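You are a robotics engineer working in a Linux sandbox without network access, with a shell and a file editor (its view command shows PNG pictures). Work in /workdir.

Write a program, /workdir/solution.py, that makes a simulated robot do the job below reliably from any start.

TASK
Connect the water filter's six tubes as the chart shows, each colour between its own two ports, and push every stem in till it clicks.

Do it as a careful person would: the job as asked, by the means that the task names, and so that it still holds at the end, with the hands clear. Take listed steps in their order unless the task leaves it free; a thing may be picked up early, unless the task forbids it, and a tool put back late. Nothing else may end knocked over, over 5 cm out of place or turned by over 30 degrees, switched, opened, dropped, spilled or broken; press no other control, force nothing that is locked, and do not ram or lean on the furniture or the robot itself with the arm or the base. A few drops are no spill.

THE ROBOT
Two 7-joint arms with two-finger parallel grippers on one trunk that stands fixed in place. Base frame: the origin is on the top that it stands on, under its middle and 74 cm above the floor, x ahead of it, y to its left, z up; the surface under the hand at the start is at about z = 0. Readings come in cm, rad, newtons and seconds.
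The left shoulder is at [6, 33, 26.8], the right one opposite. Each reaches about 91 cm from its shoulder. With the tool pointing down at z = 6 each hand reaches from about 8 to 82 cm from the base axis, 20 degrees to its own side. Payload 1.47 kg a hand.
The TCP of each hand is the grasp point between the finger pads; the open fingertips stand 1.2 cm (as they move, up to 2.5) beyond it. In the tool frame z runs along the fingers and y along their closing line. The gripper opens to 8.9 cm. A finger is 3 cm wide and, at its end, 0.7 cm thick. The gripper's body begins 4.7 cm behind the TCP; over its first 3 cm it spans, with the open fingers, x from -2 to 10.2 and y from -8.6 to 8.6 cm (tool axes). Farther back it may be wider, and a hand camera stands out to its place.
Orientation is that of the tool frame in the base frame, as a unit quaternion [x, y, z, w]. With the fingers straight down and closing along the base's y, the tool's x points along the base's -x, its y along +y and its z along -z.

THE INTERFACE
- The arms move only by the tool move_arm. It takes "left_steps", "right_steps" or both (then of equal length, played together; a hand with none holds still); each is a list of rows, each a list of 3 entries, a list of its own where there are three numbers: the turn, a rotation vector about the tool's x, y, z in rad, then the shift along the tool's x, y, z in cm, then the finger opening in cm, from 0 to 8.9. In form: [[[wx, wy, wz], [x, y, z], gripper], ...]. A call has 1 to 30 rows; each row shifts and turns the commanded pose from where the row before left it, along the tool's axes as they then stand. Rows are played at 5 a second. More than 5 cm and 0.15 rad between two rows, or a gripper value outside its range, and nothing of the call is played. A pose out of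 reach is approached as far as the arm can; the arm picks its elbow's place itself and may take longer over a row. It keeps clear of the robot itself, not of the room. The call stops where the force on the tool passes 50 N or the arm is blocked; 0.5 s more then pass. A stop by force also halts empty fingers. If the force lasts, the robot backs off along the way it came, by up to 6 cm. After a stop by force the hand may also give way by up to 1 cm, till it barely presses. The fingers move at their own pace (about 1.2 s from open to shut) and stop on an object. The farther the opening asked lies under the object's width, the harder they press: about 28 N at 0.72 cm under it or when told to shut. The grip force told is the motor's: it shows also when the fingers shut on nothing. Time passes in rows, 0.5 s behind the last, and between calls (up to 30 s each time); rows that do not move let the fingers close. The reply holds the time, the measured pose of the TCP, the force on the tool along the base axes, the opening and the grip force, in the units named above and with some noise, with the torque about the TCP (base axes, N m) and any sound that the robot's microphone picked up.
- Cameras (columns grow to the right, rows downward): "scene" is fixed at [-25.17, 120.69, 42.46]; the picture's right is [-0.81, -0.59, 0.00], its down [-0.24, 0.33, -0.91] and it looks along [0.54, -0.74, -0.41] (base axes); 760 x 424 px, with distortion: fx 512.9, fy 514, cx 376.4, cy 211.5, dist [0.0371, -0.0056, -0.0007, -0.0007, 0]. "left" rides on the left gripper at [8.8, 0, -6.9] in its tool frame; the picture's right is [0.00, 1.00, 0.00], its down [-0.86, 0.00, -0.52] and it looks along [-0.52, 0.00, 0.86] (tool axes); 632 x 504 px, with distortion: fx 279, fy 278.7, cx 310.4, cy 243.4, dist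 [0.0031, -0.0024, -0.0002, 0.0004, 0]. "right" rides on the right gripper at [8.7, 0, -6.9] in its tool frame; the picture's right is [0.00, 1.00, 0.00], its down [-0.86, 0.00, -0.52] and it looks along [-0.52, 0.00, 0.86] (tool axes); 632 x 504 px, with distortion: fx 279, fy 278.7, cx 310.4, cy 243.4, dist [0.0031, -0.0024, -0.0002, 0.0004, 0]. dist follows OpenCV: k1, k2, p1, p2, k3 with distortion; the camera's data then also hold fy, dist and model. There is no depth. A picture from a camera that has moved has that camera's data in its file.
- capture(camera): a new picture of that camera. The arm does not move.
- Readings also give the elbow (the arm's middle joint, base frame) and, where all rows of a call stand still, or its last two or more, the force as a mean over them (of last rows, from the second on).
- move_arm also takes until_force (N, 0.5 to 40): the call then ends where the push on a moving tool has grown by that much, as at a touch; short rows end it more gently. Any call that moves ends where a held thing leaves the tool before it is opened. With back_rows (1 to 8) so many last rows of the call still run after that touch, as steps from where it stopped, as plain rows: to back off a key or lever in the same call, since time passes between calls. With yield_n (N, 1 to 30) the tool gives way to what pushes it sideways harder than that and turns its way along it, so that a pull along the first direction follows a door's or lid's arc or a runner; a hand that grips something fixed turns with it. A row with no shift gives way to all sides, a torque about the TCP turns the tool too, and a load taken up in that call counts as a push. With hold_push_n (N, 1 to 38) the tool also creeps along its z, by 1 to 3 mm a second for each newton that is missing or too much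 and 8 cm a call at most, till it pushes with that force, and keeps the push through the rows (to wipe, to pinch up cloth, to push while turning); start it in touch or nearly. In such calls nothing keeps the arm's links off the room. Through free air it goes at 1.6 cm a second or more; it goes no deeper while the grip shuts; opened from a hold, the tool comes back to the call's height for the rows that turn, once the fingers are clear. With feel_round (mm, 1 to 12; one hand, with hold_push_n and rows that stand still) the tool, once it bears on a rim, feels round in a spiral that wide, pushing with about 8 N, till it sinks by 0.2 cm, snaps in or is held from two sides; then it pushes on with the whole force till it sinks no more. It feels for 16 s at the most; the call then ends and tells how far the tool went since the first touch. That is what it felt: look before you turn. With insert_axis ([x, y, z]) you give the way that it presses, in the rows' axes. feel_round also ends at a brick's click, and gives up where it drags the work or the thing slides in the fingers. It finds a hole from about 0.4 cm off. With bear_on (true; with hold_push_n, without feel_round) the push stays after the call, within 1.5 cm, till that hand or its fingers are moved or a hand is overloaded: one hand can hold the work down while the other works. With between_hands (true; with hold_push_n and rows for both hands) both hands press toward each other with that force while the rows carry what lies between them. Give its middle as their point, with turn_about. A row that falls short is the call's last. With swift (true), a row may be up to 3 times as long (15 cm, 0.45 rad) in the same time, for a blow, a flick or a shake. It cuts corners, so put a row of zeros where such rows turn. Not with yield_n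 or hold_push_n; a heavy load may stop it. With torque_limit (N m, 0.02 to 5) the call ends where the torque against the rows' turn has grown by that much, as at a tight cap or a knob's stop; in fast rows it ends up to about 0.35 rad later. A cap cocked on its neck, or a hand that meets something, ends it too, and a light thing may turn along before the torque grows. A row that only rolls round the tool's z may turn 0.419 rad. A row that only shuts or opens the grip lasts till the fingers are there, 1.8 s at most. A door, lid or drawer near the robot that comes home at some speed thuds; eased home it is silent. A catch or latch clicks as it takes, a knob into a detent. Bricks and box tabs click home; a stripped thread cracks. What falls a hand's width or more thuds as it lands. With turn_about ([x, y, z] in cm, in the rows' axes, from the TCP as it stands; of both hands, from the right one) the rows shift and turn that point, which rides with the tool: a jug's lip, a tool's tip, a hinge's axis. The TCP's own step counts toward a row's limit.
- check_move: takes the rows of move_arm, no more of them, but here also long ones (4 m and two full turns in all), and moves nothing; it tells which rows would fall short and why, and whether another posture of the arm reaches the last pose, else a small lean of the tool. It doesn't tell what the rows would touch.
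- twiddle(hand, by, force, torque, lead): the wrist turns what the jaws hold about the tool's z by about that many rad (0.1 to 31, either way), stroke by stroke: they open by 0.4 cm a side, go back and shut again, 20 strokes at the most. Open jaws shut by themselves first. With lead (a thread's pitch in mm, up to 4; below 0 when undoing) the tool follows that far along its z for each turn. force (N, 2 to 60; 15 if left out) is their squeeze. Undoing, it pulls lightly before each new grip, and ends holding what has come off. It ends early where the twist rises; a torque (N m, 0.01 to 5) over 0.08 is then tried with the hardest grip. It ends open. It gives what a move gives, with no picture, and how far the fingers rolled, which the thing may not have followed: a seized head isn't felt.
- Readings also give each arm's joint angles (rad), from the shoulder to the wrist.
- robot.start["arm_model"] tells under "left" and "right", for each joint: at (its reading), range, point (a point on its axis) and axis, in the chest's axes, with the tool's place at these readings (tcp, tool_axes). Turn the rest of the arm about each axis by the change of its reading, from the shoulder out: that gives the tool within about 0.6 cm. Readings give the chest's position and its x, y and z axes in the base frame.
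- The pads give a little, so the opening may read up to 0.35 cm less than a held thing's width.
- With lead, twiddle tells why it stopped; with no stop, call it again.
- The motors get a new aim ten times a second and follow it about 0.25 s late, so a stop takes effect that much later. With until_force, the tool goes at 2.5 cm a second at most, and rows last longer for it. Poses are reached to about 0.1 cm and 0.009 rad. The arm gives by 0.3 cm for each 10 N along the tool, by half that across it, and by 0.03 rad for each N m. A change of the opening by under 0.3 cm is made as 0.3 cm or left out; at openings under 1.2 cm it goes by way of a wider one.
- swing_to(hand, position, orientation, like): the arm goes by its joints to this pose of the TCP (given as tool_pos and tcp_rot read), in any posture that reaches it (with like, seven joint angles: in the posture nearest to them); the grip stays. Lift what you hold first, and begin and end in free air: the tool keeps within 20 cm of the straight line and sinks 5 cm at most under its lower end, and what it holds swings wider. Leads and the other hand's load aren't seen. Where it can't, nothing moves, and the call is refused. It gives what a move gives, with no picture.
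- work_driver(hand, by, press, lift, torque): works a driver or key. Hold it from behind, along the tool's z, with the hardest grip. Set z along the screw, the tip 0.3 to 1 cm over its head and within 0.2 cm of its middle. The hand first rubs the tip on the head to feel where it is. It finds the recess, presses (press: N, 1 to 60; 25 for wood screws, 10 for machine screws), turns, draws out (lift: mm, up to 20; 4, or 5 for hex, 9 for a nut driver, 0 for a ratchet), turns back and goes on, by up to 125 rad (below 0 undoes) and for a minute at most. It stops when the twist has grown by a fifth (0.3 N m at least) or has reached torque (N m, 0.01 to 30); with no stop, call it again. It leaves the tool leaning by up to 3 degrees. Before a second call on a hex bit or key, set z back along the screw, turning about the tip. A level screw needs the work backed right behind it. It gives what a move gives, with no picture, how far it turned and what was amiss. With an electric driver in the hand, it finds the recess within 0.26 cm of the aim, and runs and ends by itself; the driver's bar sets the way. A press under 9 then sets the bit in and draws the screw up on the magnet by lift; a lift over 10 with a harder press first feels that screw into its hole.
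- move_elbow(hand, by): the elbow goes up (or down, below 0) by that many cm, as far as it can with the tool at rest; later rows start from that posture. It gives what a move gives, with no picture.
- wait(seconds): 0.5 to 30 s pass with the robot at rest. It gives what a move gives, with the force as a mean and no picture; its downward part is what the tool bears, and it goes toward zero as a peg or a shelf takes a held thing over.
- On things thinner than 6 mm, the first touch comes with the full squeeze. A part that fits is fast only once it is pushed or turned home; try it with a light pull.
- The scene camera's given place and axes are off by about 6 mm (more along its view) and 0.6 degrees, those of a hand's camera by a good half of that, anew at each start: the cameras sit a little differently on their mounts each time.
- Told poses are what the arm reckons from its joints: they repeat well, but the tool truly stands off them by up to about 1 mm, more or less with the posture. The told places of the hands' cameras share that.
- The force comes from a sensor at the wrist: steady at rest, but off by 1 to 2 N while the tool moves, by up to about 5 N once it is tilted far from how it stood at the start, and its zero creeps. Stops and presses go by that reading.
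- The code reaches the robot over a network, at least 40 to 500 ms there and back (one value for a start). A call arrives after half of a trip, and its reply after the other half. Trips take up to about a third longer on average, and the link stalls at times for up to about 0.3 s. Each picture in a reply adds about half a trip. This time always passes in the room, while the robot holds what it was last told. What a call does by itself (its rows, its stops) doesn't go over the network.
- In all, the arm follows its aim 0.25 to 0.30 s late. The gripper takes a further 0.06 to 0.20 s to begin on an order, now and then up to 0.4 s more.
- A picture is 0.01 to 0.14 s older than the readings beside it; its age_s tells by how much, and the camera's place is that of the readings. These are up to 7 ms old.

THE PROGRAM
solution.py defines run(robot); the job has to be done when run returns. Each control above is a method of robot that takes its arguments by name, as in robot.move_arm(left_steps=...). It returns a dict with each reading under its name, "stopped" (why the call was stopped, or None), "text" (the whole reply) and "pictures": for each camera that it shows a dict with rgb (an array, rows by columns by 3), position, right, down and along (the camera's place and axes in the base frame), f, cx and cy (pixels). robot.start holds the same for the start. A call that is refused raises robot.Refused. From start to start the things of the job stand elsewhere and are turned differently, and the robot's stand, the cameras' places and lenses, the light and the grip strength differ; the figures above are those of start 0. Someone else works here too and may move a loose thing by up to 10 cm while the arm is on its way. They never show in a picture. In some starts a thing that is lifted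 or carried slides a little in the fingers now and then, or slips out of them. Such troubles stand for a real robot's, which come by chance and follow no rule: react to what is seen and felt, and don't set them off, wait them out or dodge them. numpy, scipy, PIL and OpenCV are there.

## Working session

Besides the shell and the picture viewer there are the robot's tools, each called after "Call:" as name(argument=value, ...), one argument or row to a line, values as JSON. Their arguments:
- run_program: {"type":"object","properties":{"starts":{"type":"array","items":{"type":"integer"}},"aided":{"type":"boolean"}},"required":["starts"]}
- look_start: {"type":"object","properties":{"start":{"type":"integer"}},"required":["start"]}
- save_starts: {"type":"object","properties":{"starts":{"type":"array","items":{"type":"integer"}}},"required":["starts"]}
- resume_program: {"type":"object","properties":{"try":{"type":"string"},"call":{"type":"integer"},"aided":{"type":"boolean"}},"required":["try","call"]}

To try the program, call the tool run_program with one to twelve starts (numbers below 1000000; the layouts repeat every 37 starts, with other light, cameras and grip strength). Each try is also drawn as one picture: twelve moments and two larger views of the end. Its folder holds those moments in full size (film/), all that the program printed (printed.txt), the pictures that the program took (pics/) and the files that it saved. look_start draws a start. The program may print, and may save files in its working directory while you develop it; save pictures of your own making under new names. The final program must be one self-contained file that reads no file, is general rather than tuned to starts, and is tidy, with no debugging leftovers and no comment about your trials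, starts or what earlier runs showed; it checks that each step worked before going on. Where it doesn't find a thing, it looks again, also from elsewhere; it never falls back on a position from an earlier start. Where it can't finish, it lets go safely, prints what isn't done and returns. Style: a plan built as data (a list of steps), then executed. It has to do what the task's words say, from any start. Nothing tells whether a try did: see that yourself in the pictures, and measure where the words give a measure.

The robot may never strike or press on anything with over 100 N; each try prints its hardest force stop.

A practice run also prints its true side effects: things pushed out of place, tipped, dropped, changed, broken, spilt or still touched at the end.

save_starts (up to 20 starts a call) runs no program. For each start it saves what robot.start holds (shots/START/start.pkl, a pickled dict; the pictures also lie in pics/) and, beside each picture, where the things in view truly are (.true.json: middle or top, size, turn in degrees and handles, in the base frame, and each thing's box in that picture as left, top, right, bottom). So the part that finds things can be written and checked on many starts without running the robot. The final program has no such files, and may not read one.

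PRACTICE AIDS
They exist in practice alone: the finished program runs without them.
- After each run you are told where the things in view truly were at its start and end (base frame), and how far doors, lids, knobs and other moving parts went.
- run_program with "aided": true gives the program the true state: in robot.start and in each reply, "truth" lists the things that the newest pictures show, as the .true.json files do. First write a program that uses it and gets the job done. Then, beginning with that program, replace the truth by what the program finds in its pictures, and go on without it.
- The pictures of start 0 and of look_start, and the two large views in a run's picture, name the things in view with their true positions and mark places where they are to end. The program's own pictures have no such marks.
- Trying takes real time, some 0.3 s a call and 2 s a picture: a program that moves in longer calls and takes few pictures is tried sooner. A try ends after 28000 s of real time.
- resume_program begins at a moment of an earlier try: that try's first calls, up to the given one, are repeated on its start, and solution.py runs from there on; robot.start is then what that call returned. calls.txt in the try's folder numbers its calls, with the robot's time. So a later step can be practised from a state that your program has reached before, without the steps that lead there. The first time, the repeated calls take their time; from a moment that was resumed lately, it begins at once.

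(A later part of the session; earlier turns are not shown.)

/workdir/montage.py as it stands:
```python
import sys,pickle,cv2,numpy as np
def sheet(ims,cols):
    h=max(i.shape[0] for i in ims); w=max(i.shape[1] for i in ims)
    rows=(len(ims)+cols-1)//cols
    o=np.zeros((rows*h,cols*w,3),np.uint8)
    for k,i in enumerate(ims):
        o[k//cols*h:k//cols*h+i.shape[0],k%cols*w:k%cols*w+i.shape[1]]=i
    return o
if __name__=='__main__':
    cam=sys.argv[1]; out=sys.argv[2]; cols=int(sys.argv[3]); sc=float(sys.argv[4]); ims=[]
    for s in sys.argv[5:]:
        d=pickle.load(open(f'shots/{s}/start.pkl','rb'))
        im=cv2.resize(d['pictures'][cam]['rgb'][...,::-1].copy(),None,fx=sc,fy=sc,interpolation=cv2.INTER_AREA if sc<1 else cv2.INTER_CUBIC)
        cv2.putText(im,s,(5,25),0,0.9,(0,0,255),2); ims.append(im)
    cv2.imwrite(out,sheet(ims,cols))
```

Call:
run_program(
  starts=[324,325,326,327,328,329,330,331,332,333,334,335],
  aided=false,
)

```text
start 324: the program ran to its end; ended at 1237 s after 724 calls; force stops 0; side effects: none; picture: runs/034_start324/film.png
truly, at the start (base frame, cm): red tube middle [42.9, 84.0, 0.4]; red stem plug middle [30.5, 81.1, 0.7], turned 103.0 degrees; red stem plug middle [55.2, 87.0, 0.7], turned 103.0 degrees; yellow tube middle [30.5, 9.0, 0.5]; yellow stem plug middle [19.8, 9.2, 0.7], turned 89.0 degrees; yellow stem plug middle [41.2, 8.8, 0.7], turned 89.0 degrees; green tube middle [23.7, 84.3, 0.5]; green stem plug middle [13.5, 81.0, 0.7], turned 108.0 degrees; green stem plug middle [33.8, 87.6, 0.7], turned 108.0 degrees; blue tube middle [39.2, 19.5, 0.4]; blue stem plug middle [24.5, 19.5, 0.7], turned 90.0 degrees; blue stem plug middle [53.9, 19.5, 0.7], turned 90.0 degrees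; black tube middle [38.2, 79.6, 0.4]; black stem plug middle [23.5, 79.8, 0.7], turned 89.0 degrees; black stem plug middle [52.9, 79.4, 0.7], turned 89.0 degrees; white tube middle [45.6, 11.2, 0.4]
truly, at the end (base frame, cm): red tube middle [33.4, 64.2, 12.9]; red stem plug middle [39.2, 68.5, 6.8], turned -15.0 degrees; red stem plug middle [27.6, 60.5, 6.8], turned -121.0 degrees; yellow tube middle [44.8, 56.7, 12.7]; yellow stem plug middle [44.8, 60.5, 6.8], turned -17.0 degrees; yellow stem plug middle [44.8, 53.0, 6.8], turned 3.0 degrees; green tube middle [27.7, 48.4, 12.5]; green stem plug middle [27.6, 53.0, 6.8], turned 133.0 degrees; green stem plug middle [27.6, 44.2, 6.8], turned -136.0 degrees; blue tube middle [36.2, 38.7, 13.3]; blue stem plug middle [44.8, 42.1, 6.8], turned -30.0 degrees; blue stem plug middle [27.6, 35.4, 6.8], turned -39.0 degrees; black tube middle [43.5, 36.9, 13.2]; black stem plug middle [42.2, 27.5, 6.8], turned 174.0 degrees; black stem plug middle [44.8, 46.3, 6.8], turned 166.0 degrees; white tube middle [38.5, 31.3, 12.7]
plug_in green membrane in carbon out - the tube is not in the fingers as it should be
All twelve stems have clicked home.

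start 325: the program ran to its end; ended at 1266 s after 649 calls; force stops 0; side effects: none; picture: runs/034_start325/film.png
truly, at the start (base frame, cm): red tube middle [42.2, 87.6, 0.5]; red stem plug middle [29.5, 87.6, 0.7], turned 90.0 degrees; red stem plug middle [54.9, 87.4, 0.7], turned 90.0 degrees; yellow tube middle [33.3, 8.5, 0.5]; yellow stem plug middle [23.0, 5.5, 0.7], turned 106.0 degrees; yellow stem plug middle [43.6, 11.4, 0.7], turned 106.0 degrees; green tube middle [33.0, 89.4, 0.5]; green stem plug middle [22.3, 88.4, 0.7], turned 96.0 degrees; green stem plug middle [43.6, 90.4, 0.7], turned 95.0 degrees; blue tube middle [25.7, 21.6, 0.4]; blue stem plug middle [40.3, 19.9, 0.7], turned 83.0 degrees; black tube middle [39.0, 78.7, 0.4]; black stem plug middle [25.1, 74.2, 0.7], turned 110.0 degrees; black stem plug middle [53.2, 82.7, 0.7], turned 105.0 degrees; white tube middle [39.9, 17.3, 0.4]; white stem plug middle [27.2, 15.8, 0.7], turned 97.0 degrees
truly, at the end (base frame, cm): red tube middle [28.4, 64.2, 12.9]; red stem plug middle [34.2, 68.5, 6.8], turned -9.0 degrees; red stem plug middle [22.6, 60.5, 6.8], turned -134.0 degrees; yellow tube middle [39.8, 56.6, 12.7]; yellow stem plug middle [39.8, 53.0, 6.8], turned 173.0 degrees; yellow stem plug middle [39.8, 60.5, 6.8], turned 168.0 degrees; green tube middle [22.7, 48.6, 12.5]; green stem plug middle [22.6, 44.2, 6.8], turned 29.0 degrees; green stem plug middle [22.6, 53.0, 6.8], turned -16.0 degrees; blue tube middle [31.2, 38.7, 13.3]; blue stem plug middle [39.8, 42.1, 6.8], turned -30.0 degrees; blue stem plug middle [22.6, 35.4, 6.8], turned -40.0 degrees; black tube middle [38.5, 36.9, 13.1]; black stem plug middle [37.2, 27.5, 6.8],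 turned 171.0 degrees; black stem plug middle [39.8, 46.3, 6.8], turned 173.0 degrees; white tube middle [33.5, 31.4, 12.7]
All twelve stems have clicked home.

start 326: the program ran to its end; ended at 1122 s after 672 calls; force stops 0; side effects: none; picture: runs/034_start326/film.png
truly, at the start (base frame, cm): red tube middle [35.3, 79.3, 0.7]; red stem plug middle [22.7, 78.0, 0.7], turned 92.0 degrees; red stem plug middle [47.9, 81.1, 0.7], turned 98.0 degrees; yellow tube middle [25.9, 6.7, 0.5]; yellow stem plug middle [15.3, 7.4, 0.7], turned 87.0 degrees; yellow stem plug middle [36.6, 5.6, 0.7], turned 83.0 degrees; green tube middle [32.8, 88.8, 0.5]; green stem plug middle [22.1, 89.6, 0.7], turned 86.0 degrees; green stem plug middle [43.4, 88.0, 0.7], turned 86.0 degrees; blue tube middle [36.3, 17.2, 0.4]; blue stem plug middle [21.8, 19.1, 0.7], turned 83.0 degrees; blue stem plug middle [50.9, 15.4, 0.7], turned 83.0 degrees; black tube middle [21.6, 80.0, 0.4]; black stem plug middle [7.1, 82.5, 0.7], turned 82.0 degrees; black stem plug middle [36.0, 76.8, 0.7], turned 76.0 degrees; white tube middle [32.7, 13.3, 0.6]
truly, at the end (base frame, cm): red tube middle [28.6, 64.8, 12.9]; red stem plug middle [34.2, 68.5, 6.8], turned -151.0 degrees; red stem plug middle [22.6, 60.5, 6.8], turned -26.0 degrees; yellow tube middle [39.7, 56.7, 12.7]; yellow stem plug middle [39.8, 60.5, 6.8], turned -19.0 degrees; yellow stem plug middle [39.8, 53.0, 6.8], turned 2.0 degrees; green tube middle [22.7, 48.6, 12.5]; green stem plug middle [22.6, 44.2, 6.8], turned 29.0 degrees; green stem plug middle [22.6, 53.0, 6.8], turned -15.0 degrees; blue tube middle [31.2, 38.8, 13.3]; blue stem plug middle [39.8, 42.1, 6.8], turned -31.0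 degrees; blue stem plug middle [22.6, 35.4, 6.8], turned -19.0 degrees; black tube middle [38.4, 37.0, 13.1]; black stem plug middle [39.8, 46.3, 6.8], turned -28.0 degrees; black stem plug middle [37.2, 27.5, 6.8], turned 16.0 degrees; white tube middle [33.5, 31.6, 12.7]
All twelve stems have clicked home.

start 327: the program ran to its end; ended at 1164 s after 680 calls; force stops 0; side effects: none; picture: runs/034_start327/film.png
truly, at the start (base frame, cm): red tube middle [22.8, 82.0, 0.5]; red stem plug middle [10.1, 82.9, 0.7], turned 86.0 degrees; red stem plug middle [35.4, 81.0, 0.7], turned 87.0 degrees; yellow tube middle [31.2, 7.4, 0.5]; yellow stem plug middle [20.5, 7.3, 0.7], turned 91.0 degrees; yellow stem plug middle [41.9, 7.5, 0.7], turned 90.0 degrees; green tube middle [34.9, 77.0, 1.5]; green stem plug middle [31.3, 66.9, 1.9], turned -17.0 degrees; green stem plug middle [39.0, 86.8, 0.7], turned -11.0 degrees; blue tube middle [41.9, 21.6, 0.4]; blue stem plug middle [27.2, 21.0, 0.7], turned 94.0 degrees; blue stem plug middle [56.6, 21.4, 0.7], turned 89.0 degrees; black tube middle [26.4, 76.8, 0.4]; black stem plug middle [11.7, 76.8, 0.7], turned 90.0 degrees; black stem plug middle [41.1, 76.7, 0.7], turned 90.0 degrees; white tube middle [23.1, 12.2, 0.4]
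truly, at the end (base frame, cm): red tube middle [28.3, 64.2, 12.9]; red stem plug middle [34.2, 68.5, 6.8], turned -17.0 degrees; red stem plug middle [22.6, 60.5, 6.8], turned -135.0 degrees; yellow tube middle [39.7, 56.6, 12.7]; yellow stem plug middle [39.8, 60.5, 6.8], turned -15.0 degrees; yellow stem plug middle [39.8, 53.0, 6.8], turned -6.0 degrees; green tube middle [22.4, 48.9, 12.5]; green stem plug middle [22.6, 53.0, 6.8], turned -101.0 degrees; green stem plug middle [22.6, 44.2, 6.8], turned 105.0 degrees; blue tube middle [31.1, 38.8, 13.2]; blue stem plug middle [39.8, 42.1, 6.8], turned -28.0 degrees; blue stem plug middle [22.6, 35.4, 6.8], turned -28.0 degrees; black tube middle [38.4, 36.9, 13.1]; black stem plug middle [39.8, 46.3, 6.8], turned -1.0 degrees; black stem plug middle [37.2, 27.5, 6.8], turned 23.0 degrees; white tube middle [33.5, 31.5, 12.7]
All twelve stems have clicked home.

start 328: the program ran to its end; ended at 1224 s after 695 calls; force stops 0; side effects: none; picture: runs/034_start328/film.png
truly, at the start (base frame, cm): red tube middle [46.1, 80.0, 0.8]; red stem plug middle [34.8, 85.8, 0.7], turned 55.0 degrees; red stem plug middle [57.8, 75.1, 0.7], turned 68.0 degrees; yellow tube middle [23.2, 6.8, 0.5]; yellow stem plug middle [12.6, 5.3, 0.7], turned 98.0 degrees; yellow stem plug middle [33.8, 8.4, 0.7], turned 98.0 degrees; green tube middle [35.2, 82.6, 0.5]; green stem plug middle [24.6, 83.5, 0.7], turned 85.0 degrees; green stem plug middle [45.9, 81.7, 0.7], turned 85.0 degrees; blue tube middle [38.1, 18.3, 0.4]; blue stem plug middle [23.4, 18.2, 0.7], turned 91.0 degrees; blue stem plug middle [52.8, 18.5, 0.7], turned 91.0 degrees; black tube middle [32.8, 76.9, 0.4]; black stem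 plug middle [18.5, 80.2, 0.7], turned 80.0 degrees; black stem plug middle [46.9, 72.8, 0.7], turned 71.0 degrees; white tube middle [33.9, 12.2, 0.4]
truly, at the end (base frame, cm): red tube middle [28.4, 64.3, 12.9]; red stem plug middle [34.2, 68.5, 6.8], turned -35.0 degrees; red stem plug middle [22.6, 60.5, 6.8], turned -122.0 degrees; yellow tube middle [39.7, 56.6, 12.7]; yellow stem plug middle [39.8, 60.5, 6.8], turned -15.0 degrees; yellow stem plug middle [39.8, 53.0, 6.8], turned 0.0 degrees; green tube middle [22.7, 48.6, 12.5]; green stem plug middle [22.6, 44.2, 6.8], turned 30.0 degrees; green stem plug middle [22.6, 53.0, 6.8], turned -16.0 degrees; blue tube middle [31.2, 38.7, 13.3]; blue stem plug middle [39.8, 42.1, 6.8], turned -26.0 degrees; blue stem plug middle [22.6, 35.4, 6.8], turned -29.0 degrees; black tube middle [38.5, 36.8, 13.1]; black stem plug middle [37.2, 27.5, 6.8], turned 174.0 degrees; black stem plug middle [39.8, 46.3, 6.8], turned 171.0 degrees; white tube middle [33.5, 31.3, 12.7]
plug_in red sediment in supply - the tube is not in the fingers as it should be
All twelve stems have clicked home.

start 329: the program ran to its end; ended at 1140 s after 677 calls; force stops 0; side effects: none; picture: runs/034_start329/film.png
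truly, at the start (base frame, cm): red tube middle [25.5, 76.6, 0.4]; red stem plug middle [13.7, 71.9, 0.7], turned 111.0 degrees; red stem plug middle [37.4, 81.1, 0.7], turned 110.0 degrees; yellow tube middle [32.6, 7.6, 0.5]; yellow stem plug middle [22.0, 5.9, 0.7], turned 99.0 degrees; yellow stem plug middle [43.1, 9.3, 0.7], turned 99.0 degrees; green tube middle [29.0, 86.8, 0.5]; green stem plug middle [18.3, 86.8, 0.7], turned 90.0 degrees; green stem plug middle [39.7, 86.8, 0.7], turned 90.0 degrees; blue tube middle [31.1, 19.1, 0.4]; blue stem plug middle [16.4, 18.6, 0.7], turned 92.0 degrees; blue stem plug middle [45.8, 19.7, 0.7], turned 92.0 degrees; black tube middle [42.5, 74.1, 0.4]; black stem plug middle [27.8, 74.9, 0.7], turned 89.0 degrees; black stem plug middle [57.1, 72.6, 0.7], turned 83.0 degrees; white tube middle [22.0, 14.1, 0.4]
truly, at the end (base frame, cm): red tube middle [28.4, 64.3, 12.9]; red stem plug middle [34.2, 68.5, 6.8], turned -29.0 degrees; red stem plug middle [22.6, 60.5, 6.8], turned -119.0 degrees; yellow tube middle [39.8, 56.7, 12.7]; yellow stem plug middle [39.8, 60.5, 6.8], turned -19.0 degrees; yellow stem plug middle [39.8, 53.0, 6.8], turned 6.0 degrees; green tube middle [22.7, 48.5, 12.5]; green stem plug middle [22.6, 53.0, 6.8], turned 156.0 degrees; green stem plug middle [22.6, 44.2, 6.8], turned -149.0 degrees; blue tube middle [31.1, 38.8, 13.2]; blue stem plug middle [39.8, 42.1, 6.8], turned -34.0 degrees; blue stem plug middle [22.6, 35.4, 6.8], turned -21.0 degrees; black tube middle [38.7, 36.7, 13.0]; black stem plug middle [39.8, 46.3, 6.8], turned 90.0 degrees; black stem plug middle [37.2, 27.5, 6.8], turned -97.0 degrees; white tube middle [33.5, 31.5, 12.8]
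All twelve stems have clicked home.

start 330: the program ran to its end; ended at 1575 s after 865 calls; force stops 0; side effects: none; picture: runs/034_start330/film.png
truly, at the start (base frame, cm): red tube middle [29.1, 81.8, 0.4]; red stem plug middle [16.4, 81.7, 0.7], turned 90.0 degrees; red stem plug middle [41.8, 81.9, 0.7], turned 90.0 degrees; yellow tube middle [24.2, 9.7, 0.5]; yellow stem plug middle [13.6, 9.1, 0.7], turned 93.0 degrees; yellow stem plug middle [34.9, 10.2, 0.7], turned 93.0 degrees; green tube middle [36.6, 88.6, 0.5]; green stem plug middle [26.0, 90.2, 0.7], turned 82.0 degrees; green stem plug middle [47.2, 87.0, 0.7], turned 81.0 degrees; blue tube middle [29.7, 19.9, 0.4]; blue stem plug middle [44.3, 20.8, 0.7], turned 93.0 degrees; black tube middle [39.2, 76.4, 0.4]; black stem plug middle [24.6, 77.8, 0.7], turned 85.0 degrees; black stem plug middle [53.8, 75.0, 0.7], turned 85.0 degrees; white tube middle [35.6, 16.5, 0.4]; white stem plug middle [22.9, 16.6, 0.7], turned 90.0 degrees
truly, at the end (base frame, cm): red tube middle [28.3, 64.2, 12.9]; red stem plug middle [34.1, 68.5, 6.8], turned -29.0 degrees; red stem plug middle [22.6, 60.5, 6.8], turned -122.0 degrees; yellow tube middle [39.7, 56.6, 12.7]; yellow stem plug middle [39.8, 60.5, 6.8], turned -10.0 degrees; yellow stem plug middle [39.8, 53.0, 6.8], turned -1.0 degrees; green tube middle [22.6, 48.6, 12.5]; green stem plug middle [22.6, 53.0, 6.8], turned 170.0 degrees; green stem plug middle [22.6, 44.2, 6.8], turned -159.0 degrees; blue tube middle [31.2, 39.1, 13.2]; blue stem plug middle [39.7, 42.1, 6.8], turned -165.0 degrees; blue stem plug middle [22.6, 35.4, 6.8], turned -18.0 degrees; black tube middle [38.5, 36.9, 13.1]; black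 stem plug middle [39.8, 46.3, 6.8], turned -15.0 degrees; black stem plug middle [37.2, 27.5, 6.8], turned -20.0 degrees; white tube middle [33.5, 31.4, 12.8]
plug_in blue membrane pure polisher in - the bore was not found
plug_in black drain membrane waste - the stem did not click
All twelve stems have clicked home.

start 331: the program ran to its end; ended at 1057 s after 633 calls; force stops 0; side effects: none; picture: runs/034_start331/film.png
truly, at the start (base frame, cm): red tube middle [29.9, 82.5, 1.6]; red stem plug middle [19.1, 89.1, 0.7], turned 61.0 degrees; red stem plug middle [40.5, 75.5, 2.1], turned 55.0 degrees; yellow tube middle [23.4, 9.5, 0.5]; yellow stem plug middle [33.7, 6.4, 0.7], turned 73.0 degrees; green tube middle [40.3, 82.5, 0.5]; green stem plug middle [29.6, 82.4, 0.7], turned 91.0 degrees; green stem plug middle [51.0, 82.5, 0.7], turned 90.0 degrees; blue tube middle [40.8, 16.8, 0.4]; blue stem plug middle [26.4, 19.8, 0.7], turned 78.0 degrees; blue stem plug middle [55.2, 13.8, 0.7], turned 78.0 degrees; black tube middle [25.7, 75.4, 0.4]; black stem plug middle [11.0, 74.9, 0.7], turned 92.0 degrees; black stem plug middle [40.4, 75.9, 0.7], turned 92.0 degrees; white tube middle [34.8, 12.0, 0.4]; white stem plug middle [46.9, 8.4, 0.7], turned 73.0 degrees
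truly, at the end (base frame, cm): red tube middle [28.4, 64.2, 12.9]; red stem plug middle [34.1, 68.5, 6.8], turned -31.0 degrees; red stem plug middle [22.6, 60.5, 6.8], turned -121.0 degrees; yellow tube middle [39.7, 56.7, 12.7]; yellow stem plug middle [39.8, 60.5, 6.8], turned -17.0 degrees; yellow stem plug middle [39.8, 53.0, 6.8], turned 5.0 degrees; green tube middle [22.7, 48.6, 12.5]; green stem plug middle [22.6, 53.0, 6.8], turned 171.0 degrees; green stem plug middle [22.6, 44.2, 6.8], turned -160.0 degrees; blue tube middle [31.1, 38.8, 13.2]; blue stem plug middle [39.7, 42.1, 6.8], turned -31.0 degrees; blue stem plug middle [22.6, 35.4, 6.8], turned -19.0 degrees; black tube middle [38.4, 36.9, 13.1]; black stem plug middle [39.8, 46.3, 6.8], turned -14.0 degrees; black stem plug middle [37.2, 27.5, 6.8], turned 4.0 degrees; white tube middle [33.5, 31.4, 12.7]
truly, parts that move: light switch rocker turns from -7 (shut) to 7 (open) degrees: 7 at the start, 7 to 7 on the way, 7 at the end
All twelve stems have clicked home.

start 332: the program ran to its end; ended at 1112 s after 681 calls; force stops 0; side effects: none; picture: runs/034_start332/film.png
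truly, at the start (base frame, cm): red tube middle [42.2, 81.6, 0.8]; red stem plug middle [31.3, 75.2, 0.7], turned 118.0 degrees; red stem plug middle [53.0, 88.4, 0.7], turned 124.0 degrees; yellow tube middle [18.4, 12.7, 0.5]; yellow stem plug middle [28.6, 9.4, 0.7], turned 72.0 degrees; green tube middle [23.1, 85.6, 0.5]; green stem plug middle [12.4, 85.7, 0.7], turned 89.0 degrees; green stem plug middle [33.8, 85.4, 0.7], turned 89.0 degrees; blue tube middle [30.8, 18.9, 0.4]; blue stem plug middle [16.1, 19.2, 0.7], turned 89.0 degrees; blue stem plug middle [45.5, 18.6, 0.7], turned 89.0 degrees; black tube middle [37.3, 80.6, 0.4]; black stem plug middle [22.6, 80.1, 0.7], turned 90.0 degrees; black stem plug middle [51.9, 82.0, 0.7], turned 98.0 degrees; white tube middle [32.3, 13.9, 0.4]; white stem plug middle [19.6, 15.1, 0.7], turned 85.0 degrees
truly, at the end (base frame, cm): red tube middle [28.4, 64.4, 12.9]; red stem plug middle [34.1, 68.5, 6.8], turned 84.0 degrees; red stem plug middle [22.6, 60.5, 6.8], turned 138.0 degrees; yellow tube middle [39.8, 56.7, 12.7]; yellow stem plug middle [39.8, 60.5, 6.8], turned -14.0 degrees; yellow stem plug middle [39.8, 53.0, 6.8], turned 0.0 degrees; green tube middle [22.7, 48.5, 12.5]; green stem plug middle [22.6, 44.2, 6.8], turned 31.0 degrees; green stem plug middle [22.6, 53.0, 6.8], turned -20.0 degrees; blue tube middle [31.1, 38.8, 13.2]; blue stem plug middle [39.8, 42.1, 6.8], turned -30.0 degrees; blue stem plug middle [22.6, 35.4, 6.8], turned -25.0 degrees; black tube middle [38.4, 36.9, 13.1]; black stem plug middle [39.8, 46.3, 6.8], turned -12.0 degrees; black stem plug middle [37.2, 27.5, 6.8], turned 1.0 degrees; white tube middle [33.5, 31.6, 12.7]
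plug_in white polisher out faucet - the arm did not get through with the plug
All twelve stems have clicked home.

start 333: the program ran to its end; ended at 1151 s after 685 calls; force stops 0; side effects: none; picture: runs/034_start333/film.png
truly, at the start (base frame, cm): red tube middle [19.7, 83.1, 0.4]; red stem plug middle [7.2, 85.2, 0.7], turned 80.0 degrees; red stem plug middle [32.3, 81.0, 0.7], turned 80.0 degrees; yellow tube middle [31.5, 7.1, 0.5]; yellow stem plug middle [20.8, 7.0, 0.7], turned 90.0 degrees; yellow stem plug middle [42.2, 7.1, 0.7], turned 90.0 degrees; green tube middle [30.4, 84.6, 0.5]; green stem plug middle [19.8, 84.1, 0.7], turned 93.0 degrees; green stem plug middle [41.1, 85.2, 0.7], turned 93.0 degrees; blue tube middle [39.8, 19.1, 0.4]; blue stem plug middle [25.1, 18.5, 0.7], turned 92.0 degrees; blue stem plug middle [54.4, 19.6, 0.7], turned 92.0 degrees; black tube middle [32.7, 77.4, 0.4]; black stem plug middle [18.3, 80.4, 0.7], turned 79.0 degrees; black stem plug middle [47.1, 74.5, 0.7], turned 79.0 degrees; white tube middle [22.5, 15.8, 0.4]
truly, at the end (base frame, cm): red tube middle [28.3, 64.2, 12.9]; red stem plug middle [34.2, 68.5, 6.8], turned -21.0 degrees; red stem plug middle [22.6, 60.5, 6.8], turned -118.0 degrees; yellow tube middle [39.7, 56.6, 12.7]; yellow stem plug middle [39.8, 60.5, 6.8], turned -18.0 degrees; yellow stem plug middle [39.8, 53.0, 6.8], turned -2.0 degrees; green tube middle [22.7, 48.5, 12.5]; green stem plug middle [22.6, 53.0, 6.8], turned 155.0 degrees; green stem plug middle [22.6, 44.2, 6.8], turned -148.0 degrees; blue tube middle [31.1, 38.7, 13.2]; blue stem plug middle [39.8, 42.1, 6.8], turned -32.0 degrees; blue stem plug middle [22.6, 35.4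, 6.8], turned -25.0 degrees; black tube middle [38.5, 36.9, 13.1]; black stem plug middle [37.2, 27.5, 6.8], turned 179.0 degrees; black stem plug middle [39.8, 46.3, 6.8], turned 167.0 degrees; white tube middle [33.5, 31.4, 12.8]
All twelve stems have clicked home.

start 334: the program ran to its end; ended at 1152 s after 668 calls; force stops 0; side effects: none; picture: runs/034_start334/film.png
truly, at the start (base frame, cm): red tube middle [30.5, 82.0, 0.4]; red stem plug middle [17.8, 82.0, 0.7], turned 90.0 degrees; red stem plug middle [43.2, 82.1, 0.7], turned 90.0 degrees; yellow tube middle [20.2, 11.8, 0.5]; yellow stem plug middle [30.5, 8.8, 0.7], turned 74.0 degrees; green tube middle [23.7, 86.7, 0.5]; green stem plug middle [13.0, 87.8, 0.7], turned 84.0 degrees; green stem plug middle [34.3, 85.6, 0.7], turned 84.0 degrees; blue tube middle [35.3, 19.5, 0.4]; blue stem plug middle [20.6, 19.0, 0.7], turned 92.0 degrees; blue stem plug middle [50.0, 20.0, 0.7], turned 92.0 degrees; black tube middle [28.7, 76.5, 0.4]; black stem plug middle [14.0, 76.1, 0.7], turned 92.0 degrees; black stem plug middle [43.4, 77.0, 0.7], turned 92.0 degrees; white tube middle [34.2, 10.7, 0.4]; white stem plug middle [21.9, 14.0, 0.7], turned 75.0 degrees
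truly, at the end (base frame, cm): red tube middle [28.4, 64.2, 12.9]; red stem plug middle [34.2, 68.5, 6.8], turned -18.0 degrees; red stem plug middle [22.6, 60.5, 6.8], turned -119.0 degrees; yellow tube middle [39.8, 56.7, 12.7]; yellow stem plug middle [39.8, 60.5, 6.8], turned -17.0 degrees; yellow stem plug middle [39.8, 53.0, 6.8], turned -4.0 degrees; green tube middle [22.7, 48.6, 12.5]; green stem plug middle [22.6, 44.2, 6.8], turned 27.0 degrees; green stem plug middle [22.6, 53.0, 6.8], turned -14.0 degrees; blue tube middle [31.1, 38.8, 13.2]; blue stem plug middle [39.7, 42.1, 6.8], turned -33.0 degrees; blue stem plug middle [22.6, 35.4, 6.8], turned -10.0 degrees; black tube middle [38.5, 36.9, 13.1]; black stem plug middle [37.2, 27.5, 6.8], turned -179.0 degrees; black stem plug middle [39.8, 46.3, 6.8], turned 166.0 degrees; white tube middle [33.5, 31.6, 12.7]
plug_in blue membrane pure polisher in - the arm did not get through with the plug
All twelve stems have clicked home.

start 335: the program ran to its end; ended at 1177 s after 644 calls; force stops 0; side effects: none; picture: runs/034_start335/film.png
truly, at the start (base frame, cm): red tube middle [22.8, 77.4, 0.4]; red stem plug middle [10.3, 75.5, 0.7], turned 99.0 degrees; red stem plug middle [35.4, 79.4, 0.7], turned 99.0 degrees; yellow tube middle [23.9, 13.2, 0.9]; yellow stem plug middle [33.4, 8.3, 0.7], turned -117.0 degrees; green tube middle [21.1, 86.3, 0.5]; green stem plug middle [10.7, 83.8, 0.7], turned 104.0 degrees; green stem plug middle [31.5, 88.8, 0.7], turned 103.0 degrees; blue tube middle [28.3, 21.0, 0.4]; blue stem plug middle [43.0, 20.5, 0.7], turned 88.0 degrees; black tube middle [32.3, 80.4, 0.4]; black stem plug middle [17.6, 81.2, 0.7], turned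 87.0 degrees; black stem plug middle [47.0, 79.6, 0.7], turned 87.0 degrees; white tube middle [20.2, 12.5, 0.4]; white stem plug middle [7.6, 11.0, 0.7], turned 97.0 degrees; white stem plug middle [32.9, 14.0, 0.7], turned 96.0 degrees
truly, at the end (base frame, cm): red tube middle [28.4, 64.2, 12.9]; red stem plug middle [34.2, 68.5, 6.8], turned -30.0 degrees; red stem plug middle [22.6, 60.5, 6.8], turned -122.0 degrees; yellow tube middle [40.0, 56.3, 12.6]; yellow stem plug middle [39.8, 60.5, 6.8], turned 90.0 degrees; yellow stem plug middle [39.8, 53.0, 6.8], turned -120.0 degrees; green tube middle [22.7, 48.6, 12.5]; green stem plug middle [22.6, 53.0, 6.8], turned 170.0 degrees; green stem plug middle [22.6, 44.2, 6.8], turned -154.0 degrees; blue tube middle [31.1, 38.8, 13.2]; blue stem plug middle [39.8, 42.1, 6.8], turned -30.0 degrees; blue stem plug middle [22.6, 35.4, 6.8], turned -22.0 degrees; black tube middle [38.5, 36.9, 13.1]; black stem plug middle [39.8, 46.3, 6.8], turned -9.0 degrees; black stem plug middle [37.2, 27.5, 6.8], turned -5.0 degrees; white tube middle [33.4, 31.4, 12.7]
All twelve stems have clicked home.
```

```bash
cd /workdir; cmp solution.py final_v2.py && cmp solution.py runs/034_start324/solution.py && echo "solution.py is the tested v2"; cat endcheck.py; ls runs/034_start324 runs/034_start324/film; for d in runs/034_*; do echo "$d: $(tr '\n' '|' < $d/printed.txt)"; done
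```

```text
solution.py is the tested v2
from lib import *
import json
def load(f):
    d=json.load(open(f[:-4]+'.json')); d=dict(d); d['rgb']=cv2.imread(f)[...,::-1].copy(); return d
ims=[]
for run in sys.argv[2:]:
    s=int(run.split('start')[1]); fs=sorted(glob.glob(f'runs/{run}/pics/*_left.png'),key=lambda f:int(os.path.basename(f).split('_')[0]))
    fs=[f for f in fs if not os.path.basename(f).startswith('000')]
    mount=pose(frame([0,0,0],[-0.52,0,0.86],[0,1,0])[:3,:3],[8.8,0,-6.9])
    V=[View(load(f),0,mount,np.eye(4),1) for f in fs[:8]]
    rough=find_board(V[0]); w=white_of(V[0],board_pose(*rough)); board,corr=calibrate(V[2:8],rough)
    last=[View(load(f),0,mount,corr,w) for f in fs[-4:]]; P=dict(zip(PORTS,port_points(board))); out=[]
    tiles=[]
    for port in ('polisher out','faucet'):
        plug,sc=fit_plug(last[:3],'white',frame(P[port]-UP*STEM,-UP,[1,0,0]),(0.2,0.2,0.6,0.04,0.04)); out.append('%s: middle z %.2f (score %.2f)'%(port,plug[2,3]+2.2,sc))
        v=max(last[:3],key=lambda v:shown_by(v,'white',plug)); c=v.project(P[port]+UP*0.8)[0]; up=v.project(P[port]+UP*2)[0]-c
        M=cv2.getRotationMatrix2D(tuple(map(float,c)),np.degrees(np.arctan2(up[0],-up[1])),2.4); M[:,2]+=np.array([55,60])-c
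        tiles.append(cv2.warpAffine(np.clip(v.rgb,0,255).astype(np.uint8)[...,::-1].copy(),M,(110,120),flags=cv2.INTER_CUBIC))
    print(s,*out)
    v=last[-1]; c=v.project(board[:3,3]+UP*8)[0]; up=v.project(board[:3,3]+UP*8+[5,0,0])[0]-c
    M=cv2.getRotationMatrix2D(tuple(map(float,c)),np.degrees(np.arctan2(up[0],-up[1])),0.95); M[:,2]+=np.array([180,120])-c
    im=cv2.warpAffine(cv2.imread(fs[-1]),M,(360,240),flags=cv2.INTER_CUBIC); im=np.concatenate([im,np.concatenate(tiles,0)],1); cv2.putText(im,str(s),(3,20),0,0.7,(0,0,255),2); ims.append(im)
cv2.imwrite(sys.argv[1],sheet(ims,3))
runs/034_start324:
calls.txt
film
film.png
pics
printed.txt
solution.py

runs/034_start324/film:
00_0s.png
01_44s.png
02_87s.png
03_143s.png
04_203s.png
05_290s.png
06_406s.png
07_556s.png
08_775s.png
09_913s.png
10_1078s.png
11_1237s.png
runs/034_start324: plug_in green membrane in carbon out - the tube is not in the fingers as it should be|All twelve stems have clicked home.|
runs/034_start325: All twelve stems have clicked home.|
runs/034_start326: All twelve stems have clicked home.|
runs/034_start327: All twelve stems have clicked home.|
runs/034_start328: plug_in red sediment in supply - the tube is not in the fingers as it should be|All twelve stems have clicked home.|
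runs/034_start329: All twelve stems have clicked home.|
runs/034_start330: plug_in blue membrane pure polisher in - the bore was not found|plug_in black drain membrane waste - the stem did not click|All twelve stems have clicked home.|
runs/034_start331: All twelve stems have clicked home.|
runs/034_start332: plug_in white polisher out faucet - the arm did not get through with the plug|All twelve stems have clicked home.|
runs/034_start333: All twelve stems have clicked home.|
runs/034_start334: plug_in blue membrane pure polisher in - the arm did not get through with the plug|All twelve stems have clicked home.|
runs/034_start335: All twelve stems have clicked home.|
```

```bash
cd /workdir; export OMP_NUM_THREADS=1 OPENBLAS_NUM_THREADS=1; python3 endcheck.py v/e34a.png 034_start324 034_start325 034_start326 034_start327 034_start328 034_start329; python3 endcheck.py v/e34b.png 034_start330 034_start331 034_start332 034_start333 034_start334 034_start335; ls -la v/e34*.png
```

```text
board 8.63
324 polisher out: middle z 6.88 (score 0.34) faucet: middle z 7.09 (score 0.32)
board 9.58
325 polisher out: middle z 6.69 (score 0.33) faucet: middle z 6.97 (score 0.32)
board 9.43
326 polisher out: middle z 7.21 (score 0.34) faucet: middle z 6.87 (score 0.32)
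board 9.24
327 polisher out: middle z 6.67 (score 0.30) faucet: middle z 7.01 (score 0.32)
board 9.74
328 polisher out: middle z 6.61 (score 0.32) faucet: middle z 7.08 (score 0.32)
board 9.30
329 polisher out: middle z 7.03 (score 0.34) faucet: middle z 6.84 (score 0.35)
board 9.13
330 polisher out: middle z 6.89 (score 0.29) faucet: middle z 7.08 (score 0.30)
board 9.36
331 polisher out: middle z 5.95 (score 0.29) faucet: middle z 7.00 (score 0.29)
board 9.08
332 polisher out: middle z 6.64 (score 0.30) faucet: middle z 6.92 (score 0.30)
board 9.60
333 polisher out: middle z 6.90 (score 0.36) faucet: middle z 7.07 (score 0.34)
board 9.39
334 polisher out: middle z 6.84 (score 0.31) faucet: middle z 6.95 (score 0.29)
board 9.28
335 polisher out: middle z 6.69 (score 0.30) faucet: middle z 7.04 (score 0.29)
-rw-r--r-- 1 agent agent 1082850 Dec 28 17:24 v/e34a.png
-rw-r--r-- 1 agent agent 1130304 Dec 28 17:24 v/e34b.png
```

View /workdir/v/e34a.png

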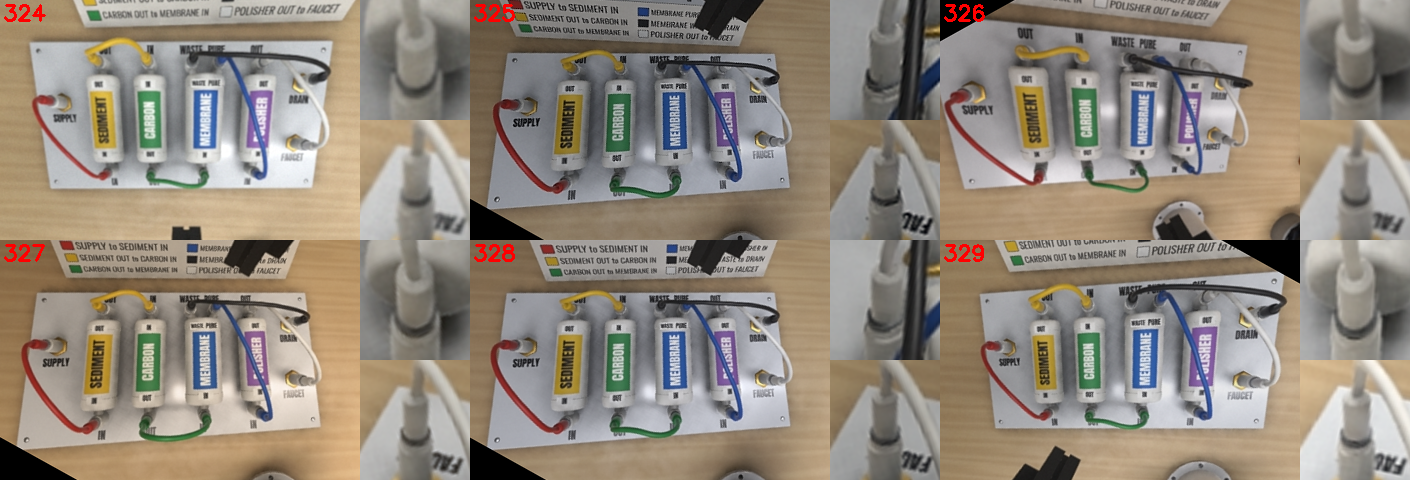

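View /workdir/v/e34b.png

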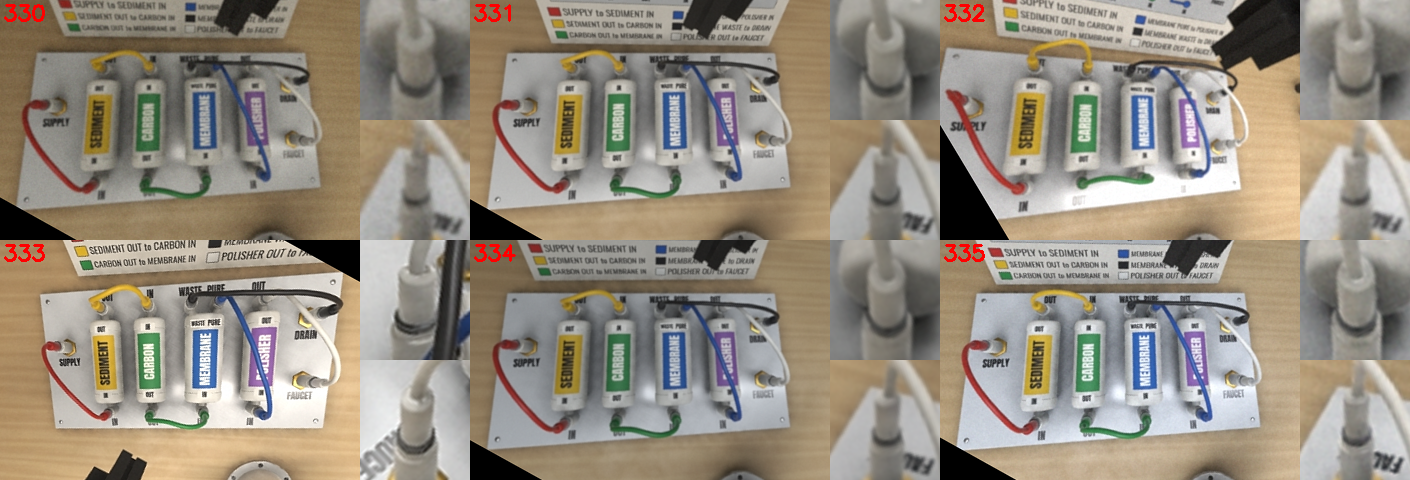

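```bash
cd /workdir; cat calls.py; cat bycall.py; head -c 900 runs/034_start330/calls.txt; echo; for d in runs/034_*; do echo "$d snap $(grep -c -i snap $d/calls.txt) pop $(grep -c -i 'pop' $d/calls.txt) thud $(grep -c -i thud $d/calls.txt) refused $(grep -c -i refus $d/calls.txt)"; done
```

```text
import pickle,sys,numpy as np
L=pickle.load(open(f'runs/{sys.argv[1]}/log.pkl','rb'))
for n,name,k,r,p in L:
    if int(sys.argv[2])<=n<=int(sys.argv[3]) and 'left_width' in r: print(n,name[:5],k.get('until_force',''),np.round(r['left_tool_pos'],1),np.round(r['left_wrist_force']),r['left_width'],r.get('heard') or '',(r['stopped'] or '')[11:17])
import sys,cv2,glob,os,numpy as np
from montage import sheet
out,cols,sc=sys.argv[1],int(sys.argv[2]),float(sys.argv[3]); ims=[]
for a in sys.argv[4:]:
    run,n,k=a.split(':'); n,k=int(n),int(k)
    calls=[int(l.split()[0]) for l in open(f'runs/{run}/calls.txt') if l.strip().endswith('capture')]
    fs=sorted([f for f in glob.glob(f'runs/{run}/pics/*_left.png') if not os.path.basename(f).startswith('000')],key=lambda f:int(os.path.basename(f).split('_')[0]))
    calls=calls[-len(fs):]
    for c,f in [(c,f) for c,f in zip(calls,fs) if c<=n][-k:]:
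        im=cv2.resize(cv2.imread(f),None,fx=sc,fy=sc,interpolation=cv2.INTER_AREA); cv2.putText(im,'%s:c%d'%(run[-3:],c),(3,18),0,0.6,(0,0,255),2); ims.append(im)
cv2.imwrite(out,sheet(ims,cols))
1 1.4 s move_arm
2 2.4 s move_elbow
3 5.9 s move_arm
4 9.0 s move_arm
5 10.1 s wait
6 10.3 s capture
7 12.7 s wait
8 12.8 s capture
9 15.5 s swing_to
10 16.7 s wait
11 16.9 s capture
12 23.3 s swing_to
13 24.5 s wait
14 24.7 s capture
15 30.2 s swing_to
16 31.4 s wait
17 31.6 s capture
18 33.9 s swing_to
19 35.0 s wait
20 35.2 s capture
21 37.8 s swing_to
22 39.0 s wait
23 39.1 s capture
24 41.3 s swing_to
25 42.5 s wait
26 42.6 s capture
27 47.4 s swing_to
28 48.5 s wait
29 48.7 s capture
30 52.1 s swing_to
31 53.2 s wait
32 53.4 s capture
33 64.6 s swing_to
34 66.5 s move_arm
35 67.7 s wait
36 67.9 s capture
37 70.0 s move_arm
38 71.7 s move_arm
39 73.2 s move_arm
40 74.2 s move_arm
41 86.7 s move_arm
42 90.9 s swing_to
43 92.2 s swing_to
44 93.4 s swing_to
45 94.6 s swing_to
46 95.8 s wait
47 96.0 s capture
48 97.5 s wait
49 99.2 s move_arm
50 101.4 s move_arm
51 102.7 s move_arm
52 1
runs/034_start324 snap 0 pop 0 thud 0 refused 0
runs/034_start325 snap 0 pop 0 thud 0 refused 0
runs/034_start326 snap 0 pop 0 thud 0 refused 0
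runs/034_start327 snap 0 pop 0 thud 0 refused 0
runs/034_start328 snap 0 pop 0 thud 0 refused 0
runs/034_start329 snap 0 pop 0 thud 0 refused 0
runs/034_start330 snap 0 pop 0 thud 0 refused 0
runs/034_start331 snap 0 pop 0 thud 0 refused 0
runs/034_start332 snap 0 pop 0 thud 0 refused 0
runs/034_start333 snap 0 pop 0 thud 0 refused 0
runs/034_start334 snap 0 pop 0 thud 0 refused 0
runs/034_start335 snap 0 pop 0 thud 0 refused 0
```

View /workdir/runs/034_start330/film.png

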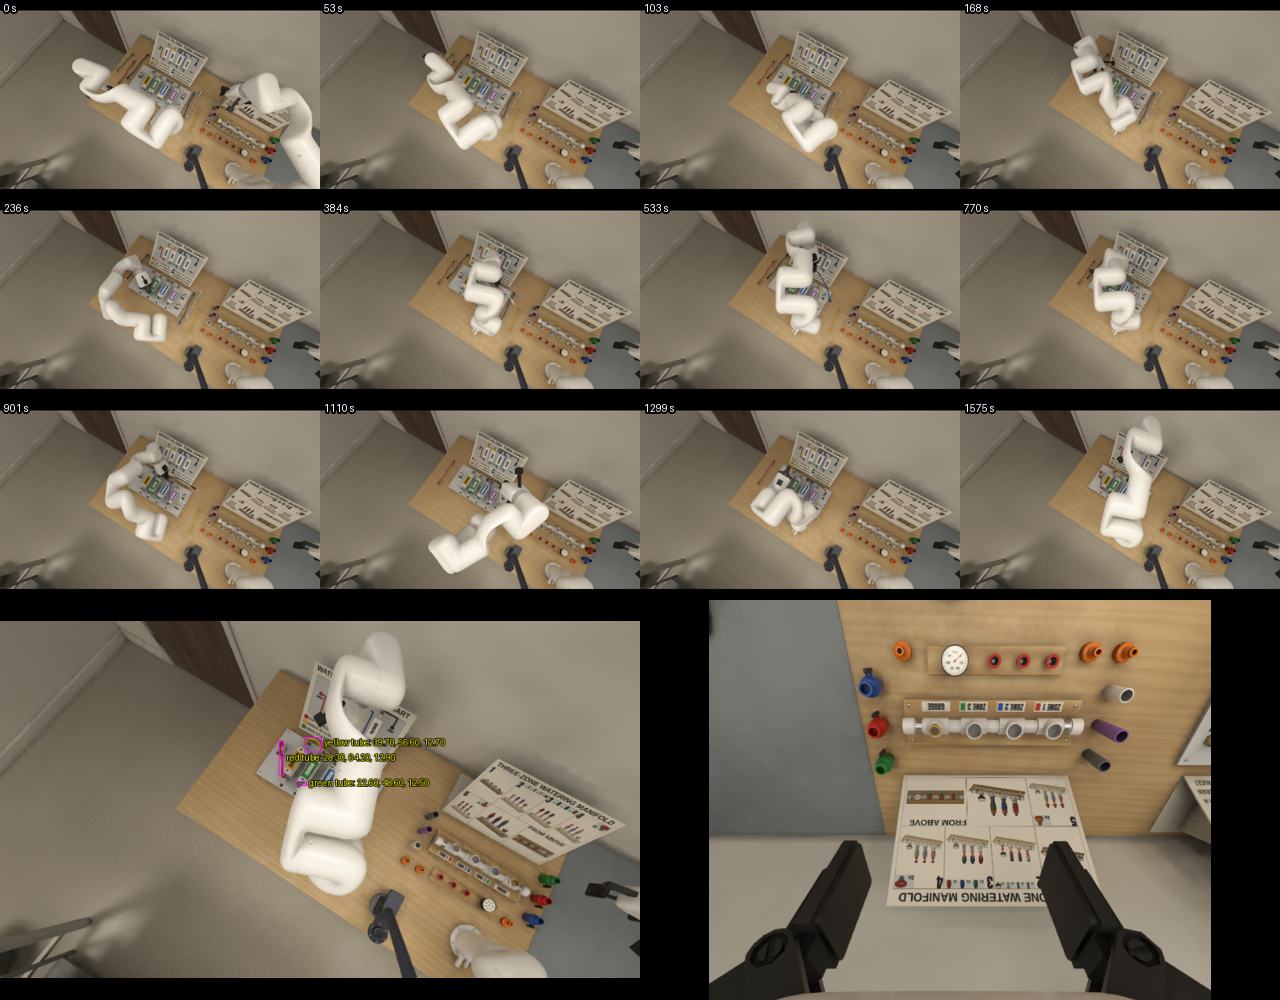

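```bash
cd /workdir; for s in 324 328 332 334; do echo "== $s"; awk '{k=substr($4,1,1); if($4=="move_arm")k="m"; if($4=="swing_to")k="s"; if($4=="wait")k="w"; if($4=="capture")k="C"$1" "; printf "%s",k}' runs/034_start$s/calls.txt | sed 's/m\{10,\}/[M]/g' | cut -c1-900; echo; done
```

```text
== 324
mmmmwC6 wC8 swC11 swC14 swC17 swC20 swC23 swC26 swC29 swC32 smwC36 mmmmmmmmswC47 sswC51 ssmwC56 mmmmmsssswC67 wmmw[M]swC86 swC89 swC92 wC94 ssssmwC101 mmmsssssssssssssswmmmmw[M]swC147 swC150 sswC154 swC157 swC160 swC163 sswC167 ssswC172 swC175 swC178 swC181 ssmwC186 mmmmmsssswC197 wmmw[M]sswC221 swC224 swC227 swC230 wC232 smwC236 mmmsssssssssssssswC255 wmmw[M]swC274 swC277 smwC281 mmmmmsssswC292 wmmmmw[M]sswC319 swC322 swC325 swC328 wC330 smwC334 mmmsssssssssssssswC353 wmmmmw[M]sswC378 swC381 ssmwC386 mmmmmsssswC397 wmmw[M]sswC420 swC423 sswC427 swC430 wC432 smwC436 mmmsssssssssssssswC455 wmmmmmmw[M]swC480 swC483 smwC487 mmmmmssssmmmswC502 swC505 ssmwC510 mmmmmsssswC521 wmmw[M]swC545 swC548 swC551 wC553 ssmwC558 mmmsssssssssssssswmmw[M]swC598 sswC602 sssmwC608 mmmmmsssswC619 wmmw[M]sswC644 swC647 swC650 sswC654 wC656 smwC660 mmmsssssssssssssswC679 wmmw[M]swC703 swC706 swC709 swC712 swC71

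== 328
mmmmwC6 wC8 swC11 swC14 swC17 swC20 swC23 swC26 swC29 swC32 smwC36 mmmmmsssswC47 wmmw[M]swC71 swC74 swC77 wC79 sssmsmwC87 mmmsssssssssssssswmmw[M]swC130 swC133 smwC137 mmmmmssssswC149 wmmw[M]sswC172 swC175 swC178 sswC182 wC184 smwC188 mmmsssssssssssssswmmmmw[M]swC230 swC233 smwC237 mmmmmsssswC248 wmmw[M]sswC273 swC276 sswC280 sswC284 wC286 smwC290 mmmsssssssssssssswC309 w[M]w[M]sswC342 swC345 smwC349 mmmmmsssswC360 wmmw[M]swC379 swC382 swC385 swC388 wC390 smwC394 mmmsssssssssssssswC413 wmmw[M]swC434 swC437 smwC441 mmmmmssssmmmswC456 swC459 smwC463 mmmmmsssswC474 wmmw[M]swC498 swC501 swC504 wC506 sssmwC512 mmmsssssssssssssswmmw[M]swC552 sswC556 smwC560 mmmmmmmmswC571 swC574 smwC578 mmmmmsssswC589 wmmw[M]sswC613 swC616 sswC620 sswC624 wC626 smwC630 mmmsssssssssssssswC649 wmmw[M]swC672 swC675 swC678 swC681 swC684 swC687 swC690 

== 332
mmmmwC6 wC8 swC11 swC14 swC17 swC20 swC23 swC26 swC29 swC32 smwC36 mmmmmsssswC47 wmmmmw[M]swC69 swC72 swC75 wC77 sssmsmwC85 mmmsssssssssssssswmmw[M]swC126 swC129 sssmwC135 [M]sssssssmmmswC160 swC163 smwC167 mmmmmsssswC178 wmmw[M]sswC201 swC204 swC207 swC210 wC212 smwC216 mmmsssssssssssssswC235 wmmw[M]swC259 swC262 smwC266 mmmmmsssswC277 wmmw[M]swC301 swC304 swC307 swC310 wC312 ssmwC317 mmmsssssssssssssswC336 wmmw[M]sswC358 swC361 ssmwC366 mmmmmsssswC377 wmmw[M]sswC396 swC399 swC402 swC405 wC407 smwC411 mmmsssssssssssssswC430 wmmw[M]swC452 swC455 smwC459 mmmmmsssswC470 wmmw[M]swC493 swC496 swC499 wC501 ssmwC506 mmmsssssssssssssswmmw[M]swC547 sswC551 sssmwC557 mmmmmsssswC568 wmmw[M]sswC592 swC595 sswC599 swC602 wC604 ssmwC609 mmmsssssssssssssswC628 wmmw[M]swC654 swC657 swC660 swC663 swC666 swC669 swC672 

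== 334
mmmmwC6 wC8 swC11 swC14 swC17 swC20 swC23 swC26 swC29 swC32 smwC36 mmmmmsssswC47 wmmmmw[M]swC69 swC72 swC75 wC77 sssmmwC84 mmmsssssssssssssswmmmmw[M]swC127 swC130 smwC134 mmmmmmssssswC147 wmmw[M]sswC172 swC175 swC178 swC181 wC183 smwC187 mmmsssssssssssssswC206 wmmw[M]swC225 swC228 sssmwC234 mmmmmmmmmsssssssmmmswC256 swC259 smwC263 mmmmmsssswC274 wmmw[M]swC296 swC299 sswC303 swC306 wC308 ssmwC313 mmmsssssssssssssswC332 wmmw[M]sswC355 swC358 ssmwC363 mmmmmsssswC374 wmmw[M]swC394 swC397 swC400 swC403 wC405 smwC409 mmmsssssssssssssswC428 wmmw[M]swC448 swC451 smwC455 mmmmmsssswC466 wmmw[M]swC487 swC490 swC493 wC495 ssmwC500 mmmsssssssssssssswmmw[M]swC541 sswC545 ssmwC550 mmmmmsssswC561 wmmw[M]swC585 swC588 sswC592 swC595 wC597 ssmwC602 mmmsssssssssssssswC621 wmmw[M]swC640 swC643 swC646 swC649 swC652 swC655 swC658 
```

```bash
cd /workdir; python3 bycall.py v/r34.png 4 0.55 034_start324:36:1 034_start324:56:3 034_start328:560:1 034_start328:578:3 034_start332:135:1 034_start332:167:3 034_start334:234:1 034_start334:263:3; sed -n 135,160p runs/034_start332/calls.txt | tr '\n' ';'; echo; sed -n 234,256p runs/034_start334/calls.txt | tr '\n' ';'
```

```text
135 224.1 s capture;136 226.0 s move_arm;137 227.6 s move_arm;138 228.9 s move_arm;139 230.0 s move_arm;140 242.4 s move_arm;141 244.5 s move_arm;142 246.3 s move_arm;143 249.5 s move_arm;144 252.6 s move_arm;145 253.6 s move_arm;146 254.6 s move_arm;147 255.4 s move_arm;148 258.1 s swing_to;149 259.5 s swing_to;150 260.9 s swing_to;151 263.2 s swing_to;152 265.0 s swing_to;153 266.1 s swing_to;154 267.0 s swing_to;155 268.0 s move_arm;156 273.4 s move_arm;157 274.6 s move_arm;158 277.0 s swing_to;159 278.1 s wait;160 278.1 s capture;
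234 404.1 s capture;235 406.1 s move_arm;236 407.8 s move_arm;237 409.2 s move_arm;238 410.1 s move_arm;239 422.5 s move_arm;240 425.1 s move_arm;241 427.2 s move_arm;242 428.6 s move_arm;243 429.6 s move_arm;244 432.1 s swing_to;245 435.1 s swing_to;246 438.2 s swing_to;247 440.7 s swing_to;248 441.8 s swing_to;249 442.9 s swing_to;250 444.2 s swing_to;251 445.8 s move_arm;252 451.3 s move_arm;253 452.6 s move_arm;254 456.2 s swing_to;255 457.3 s wait;256 457.4 s capture;
```

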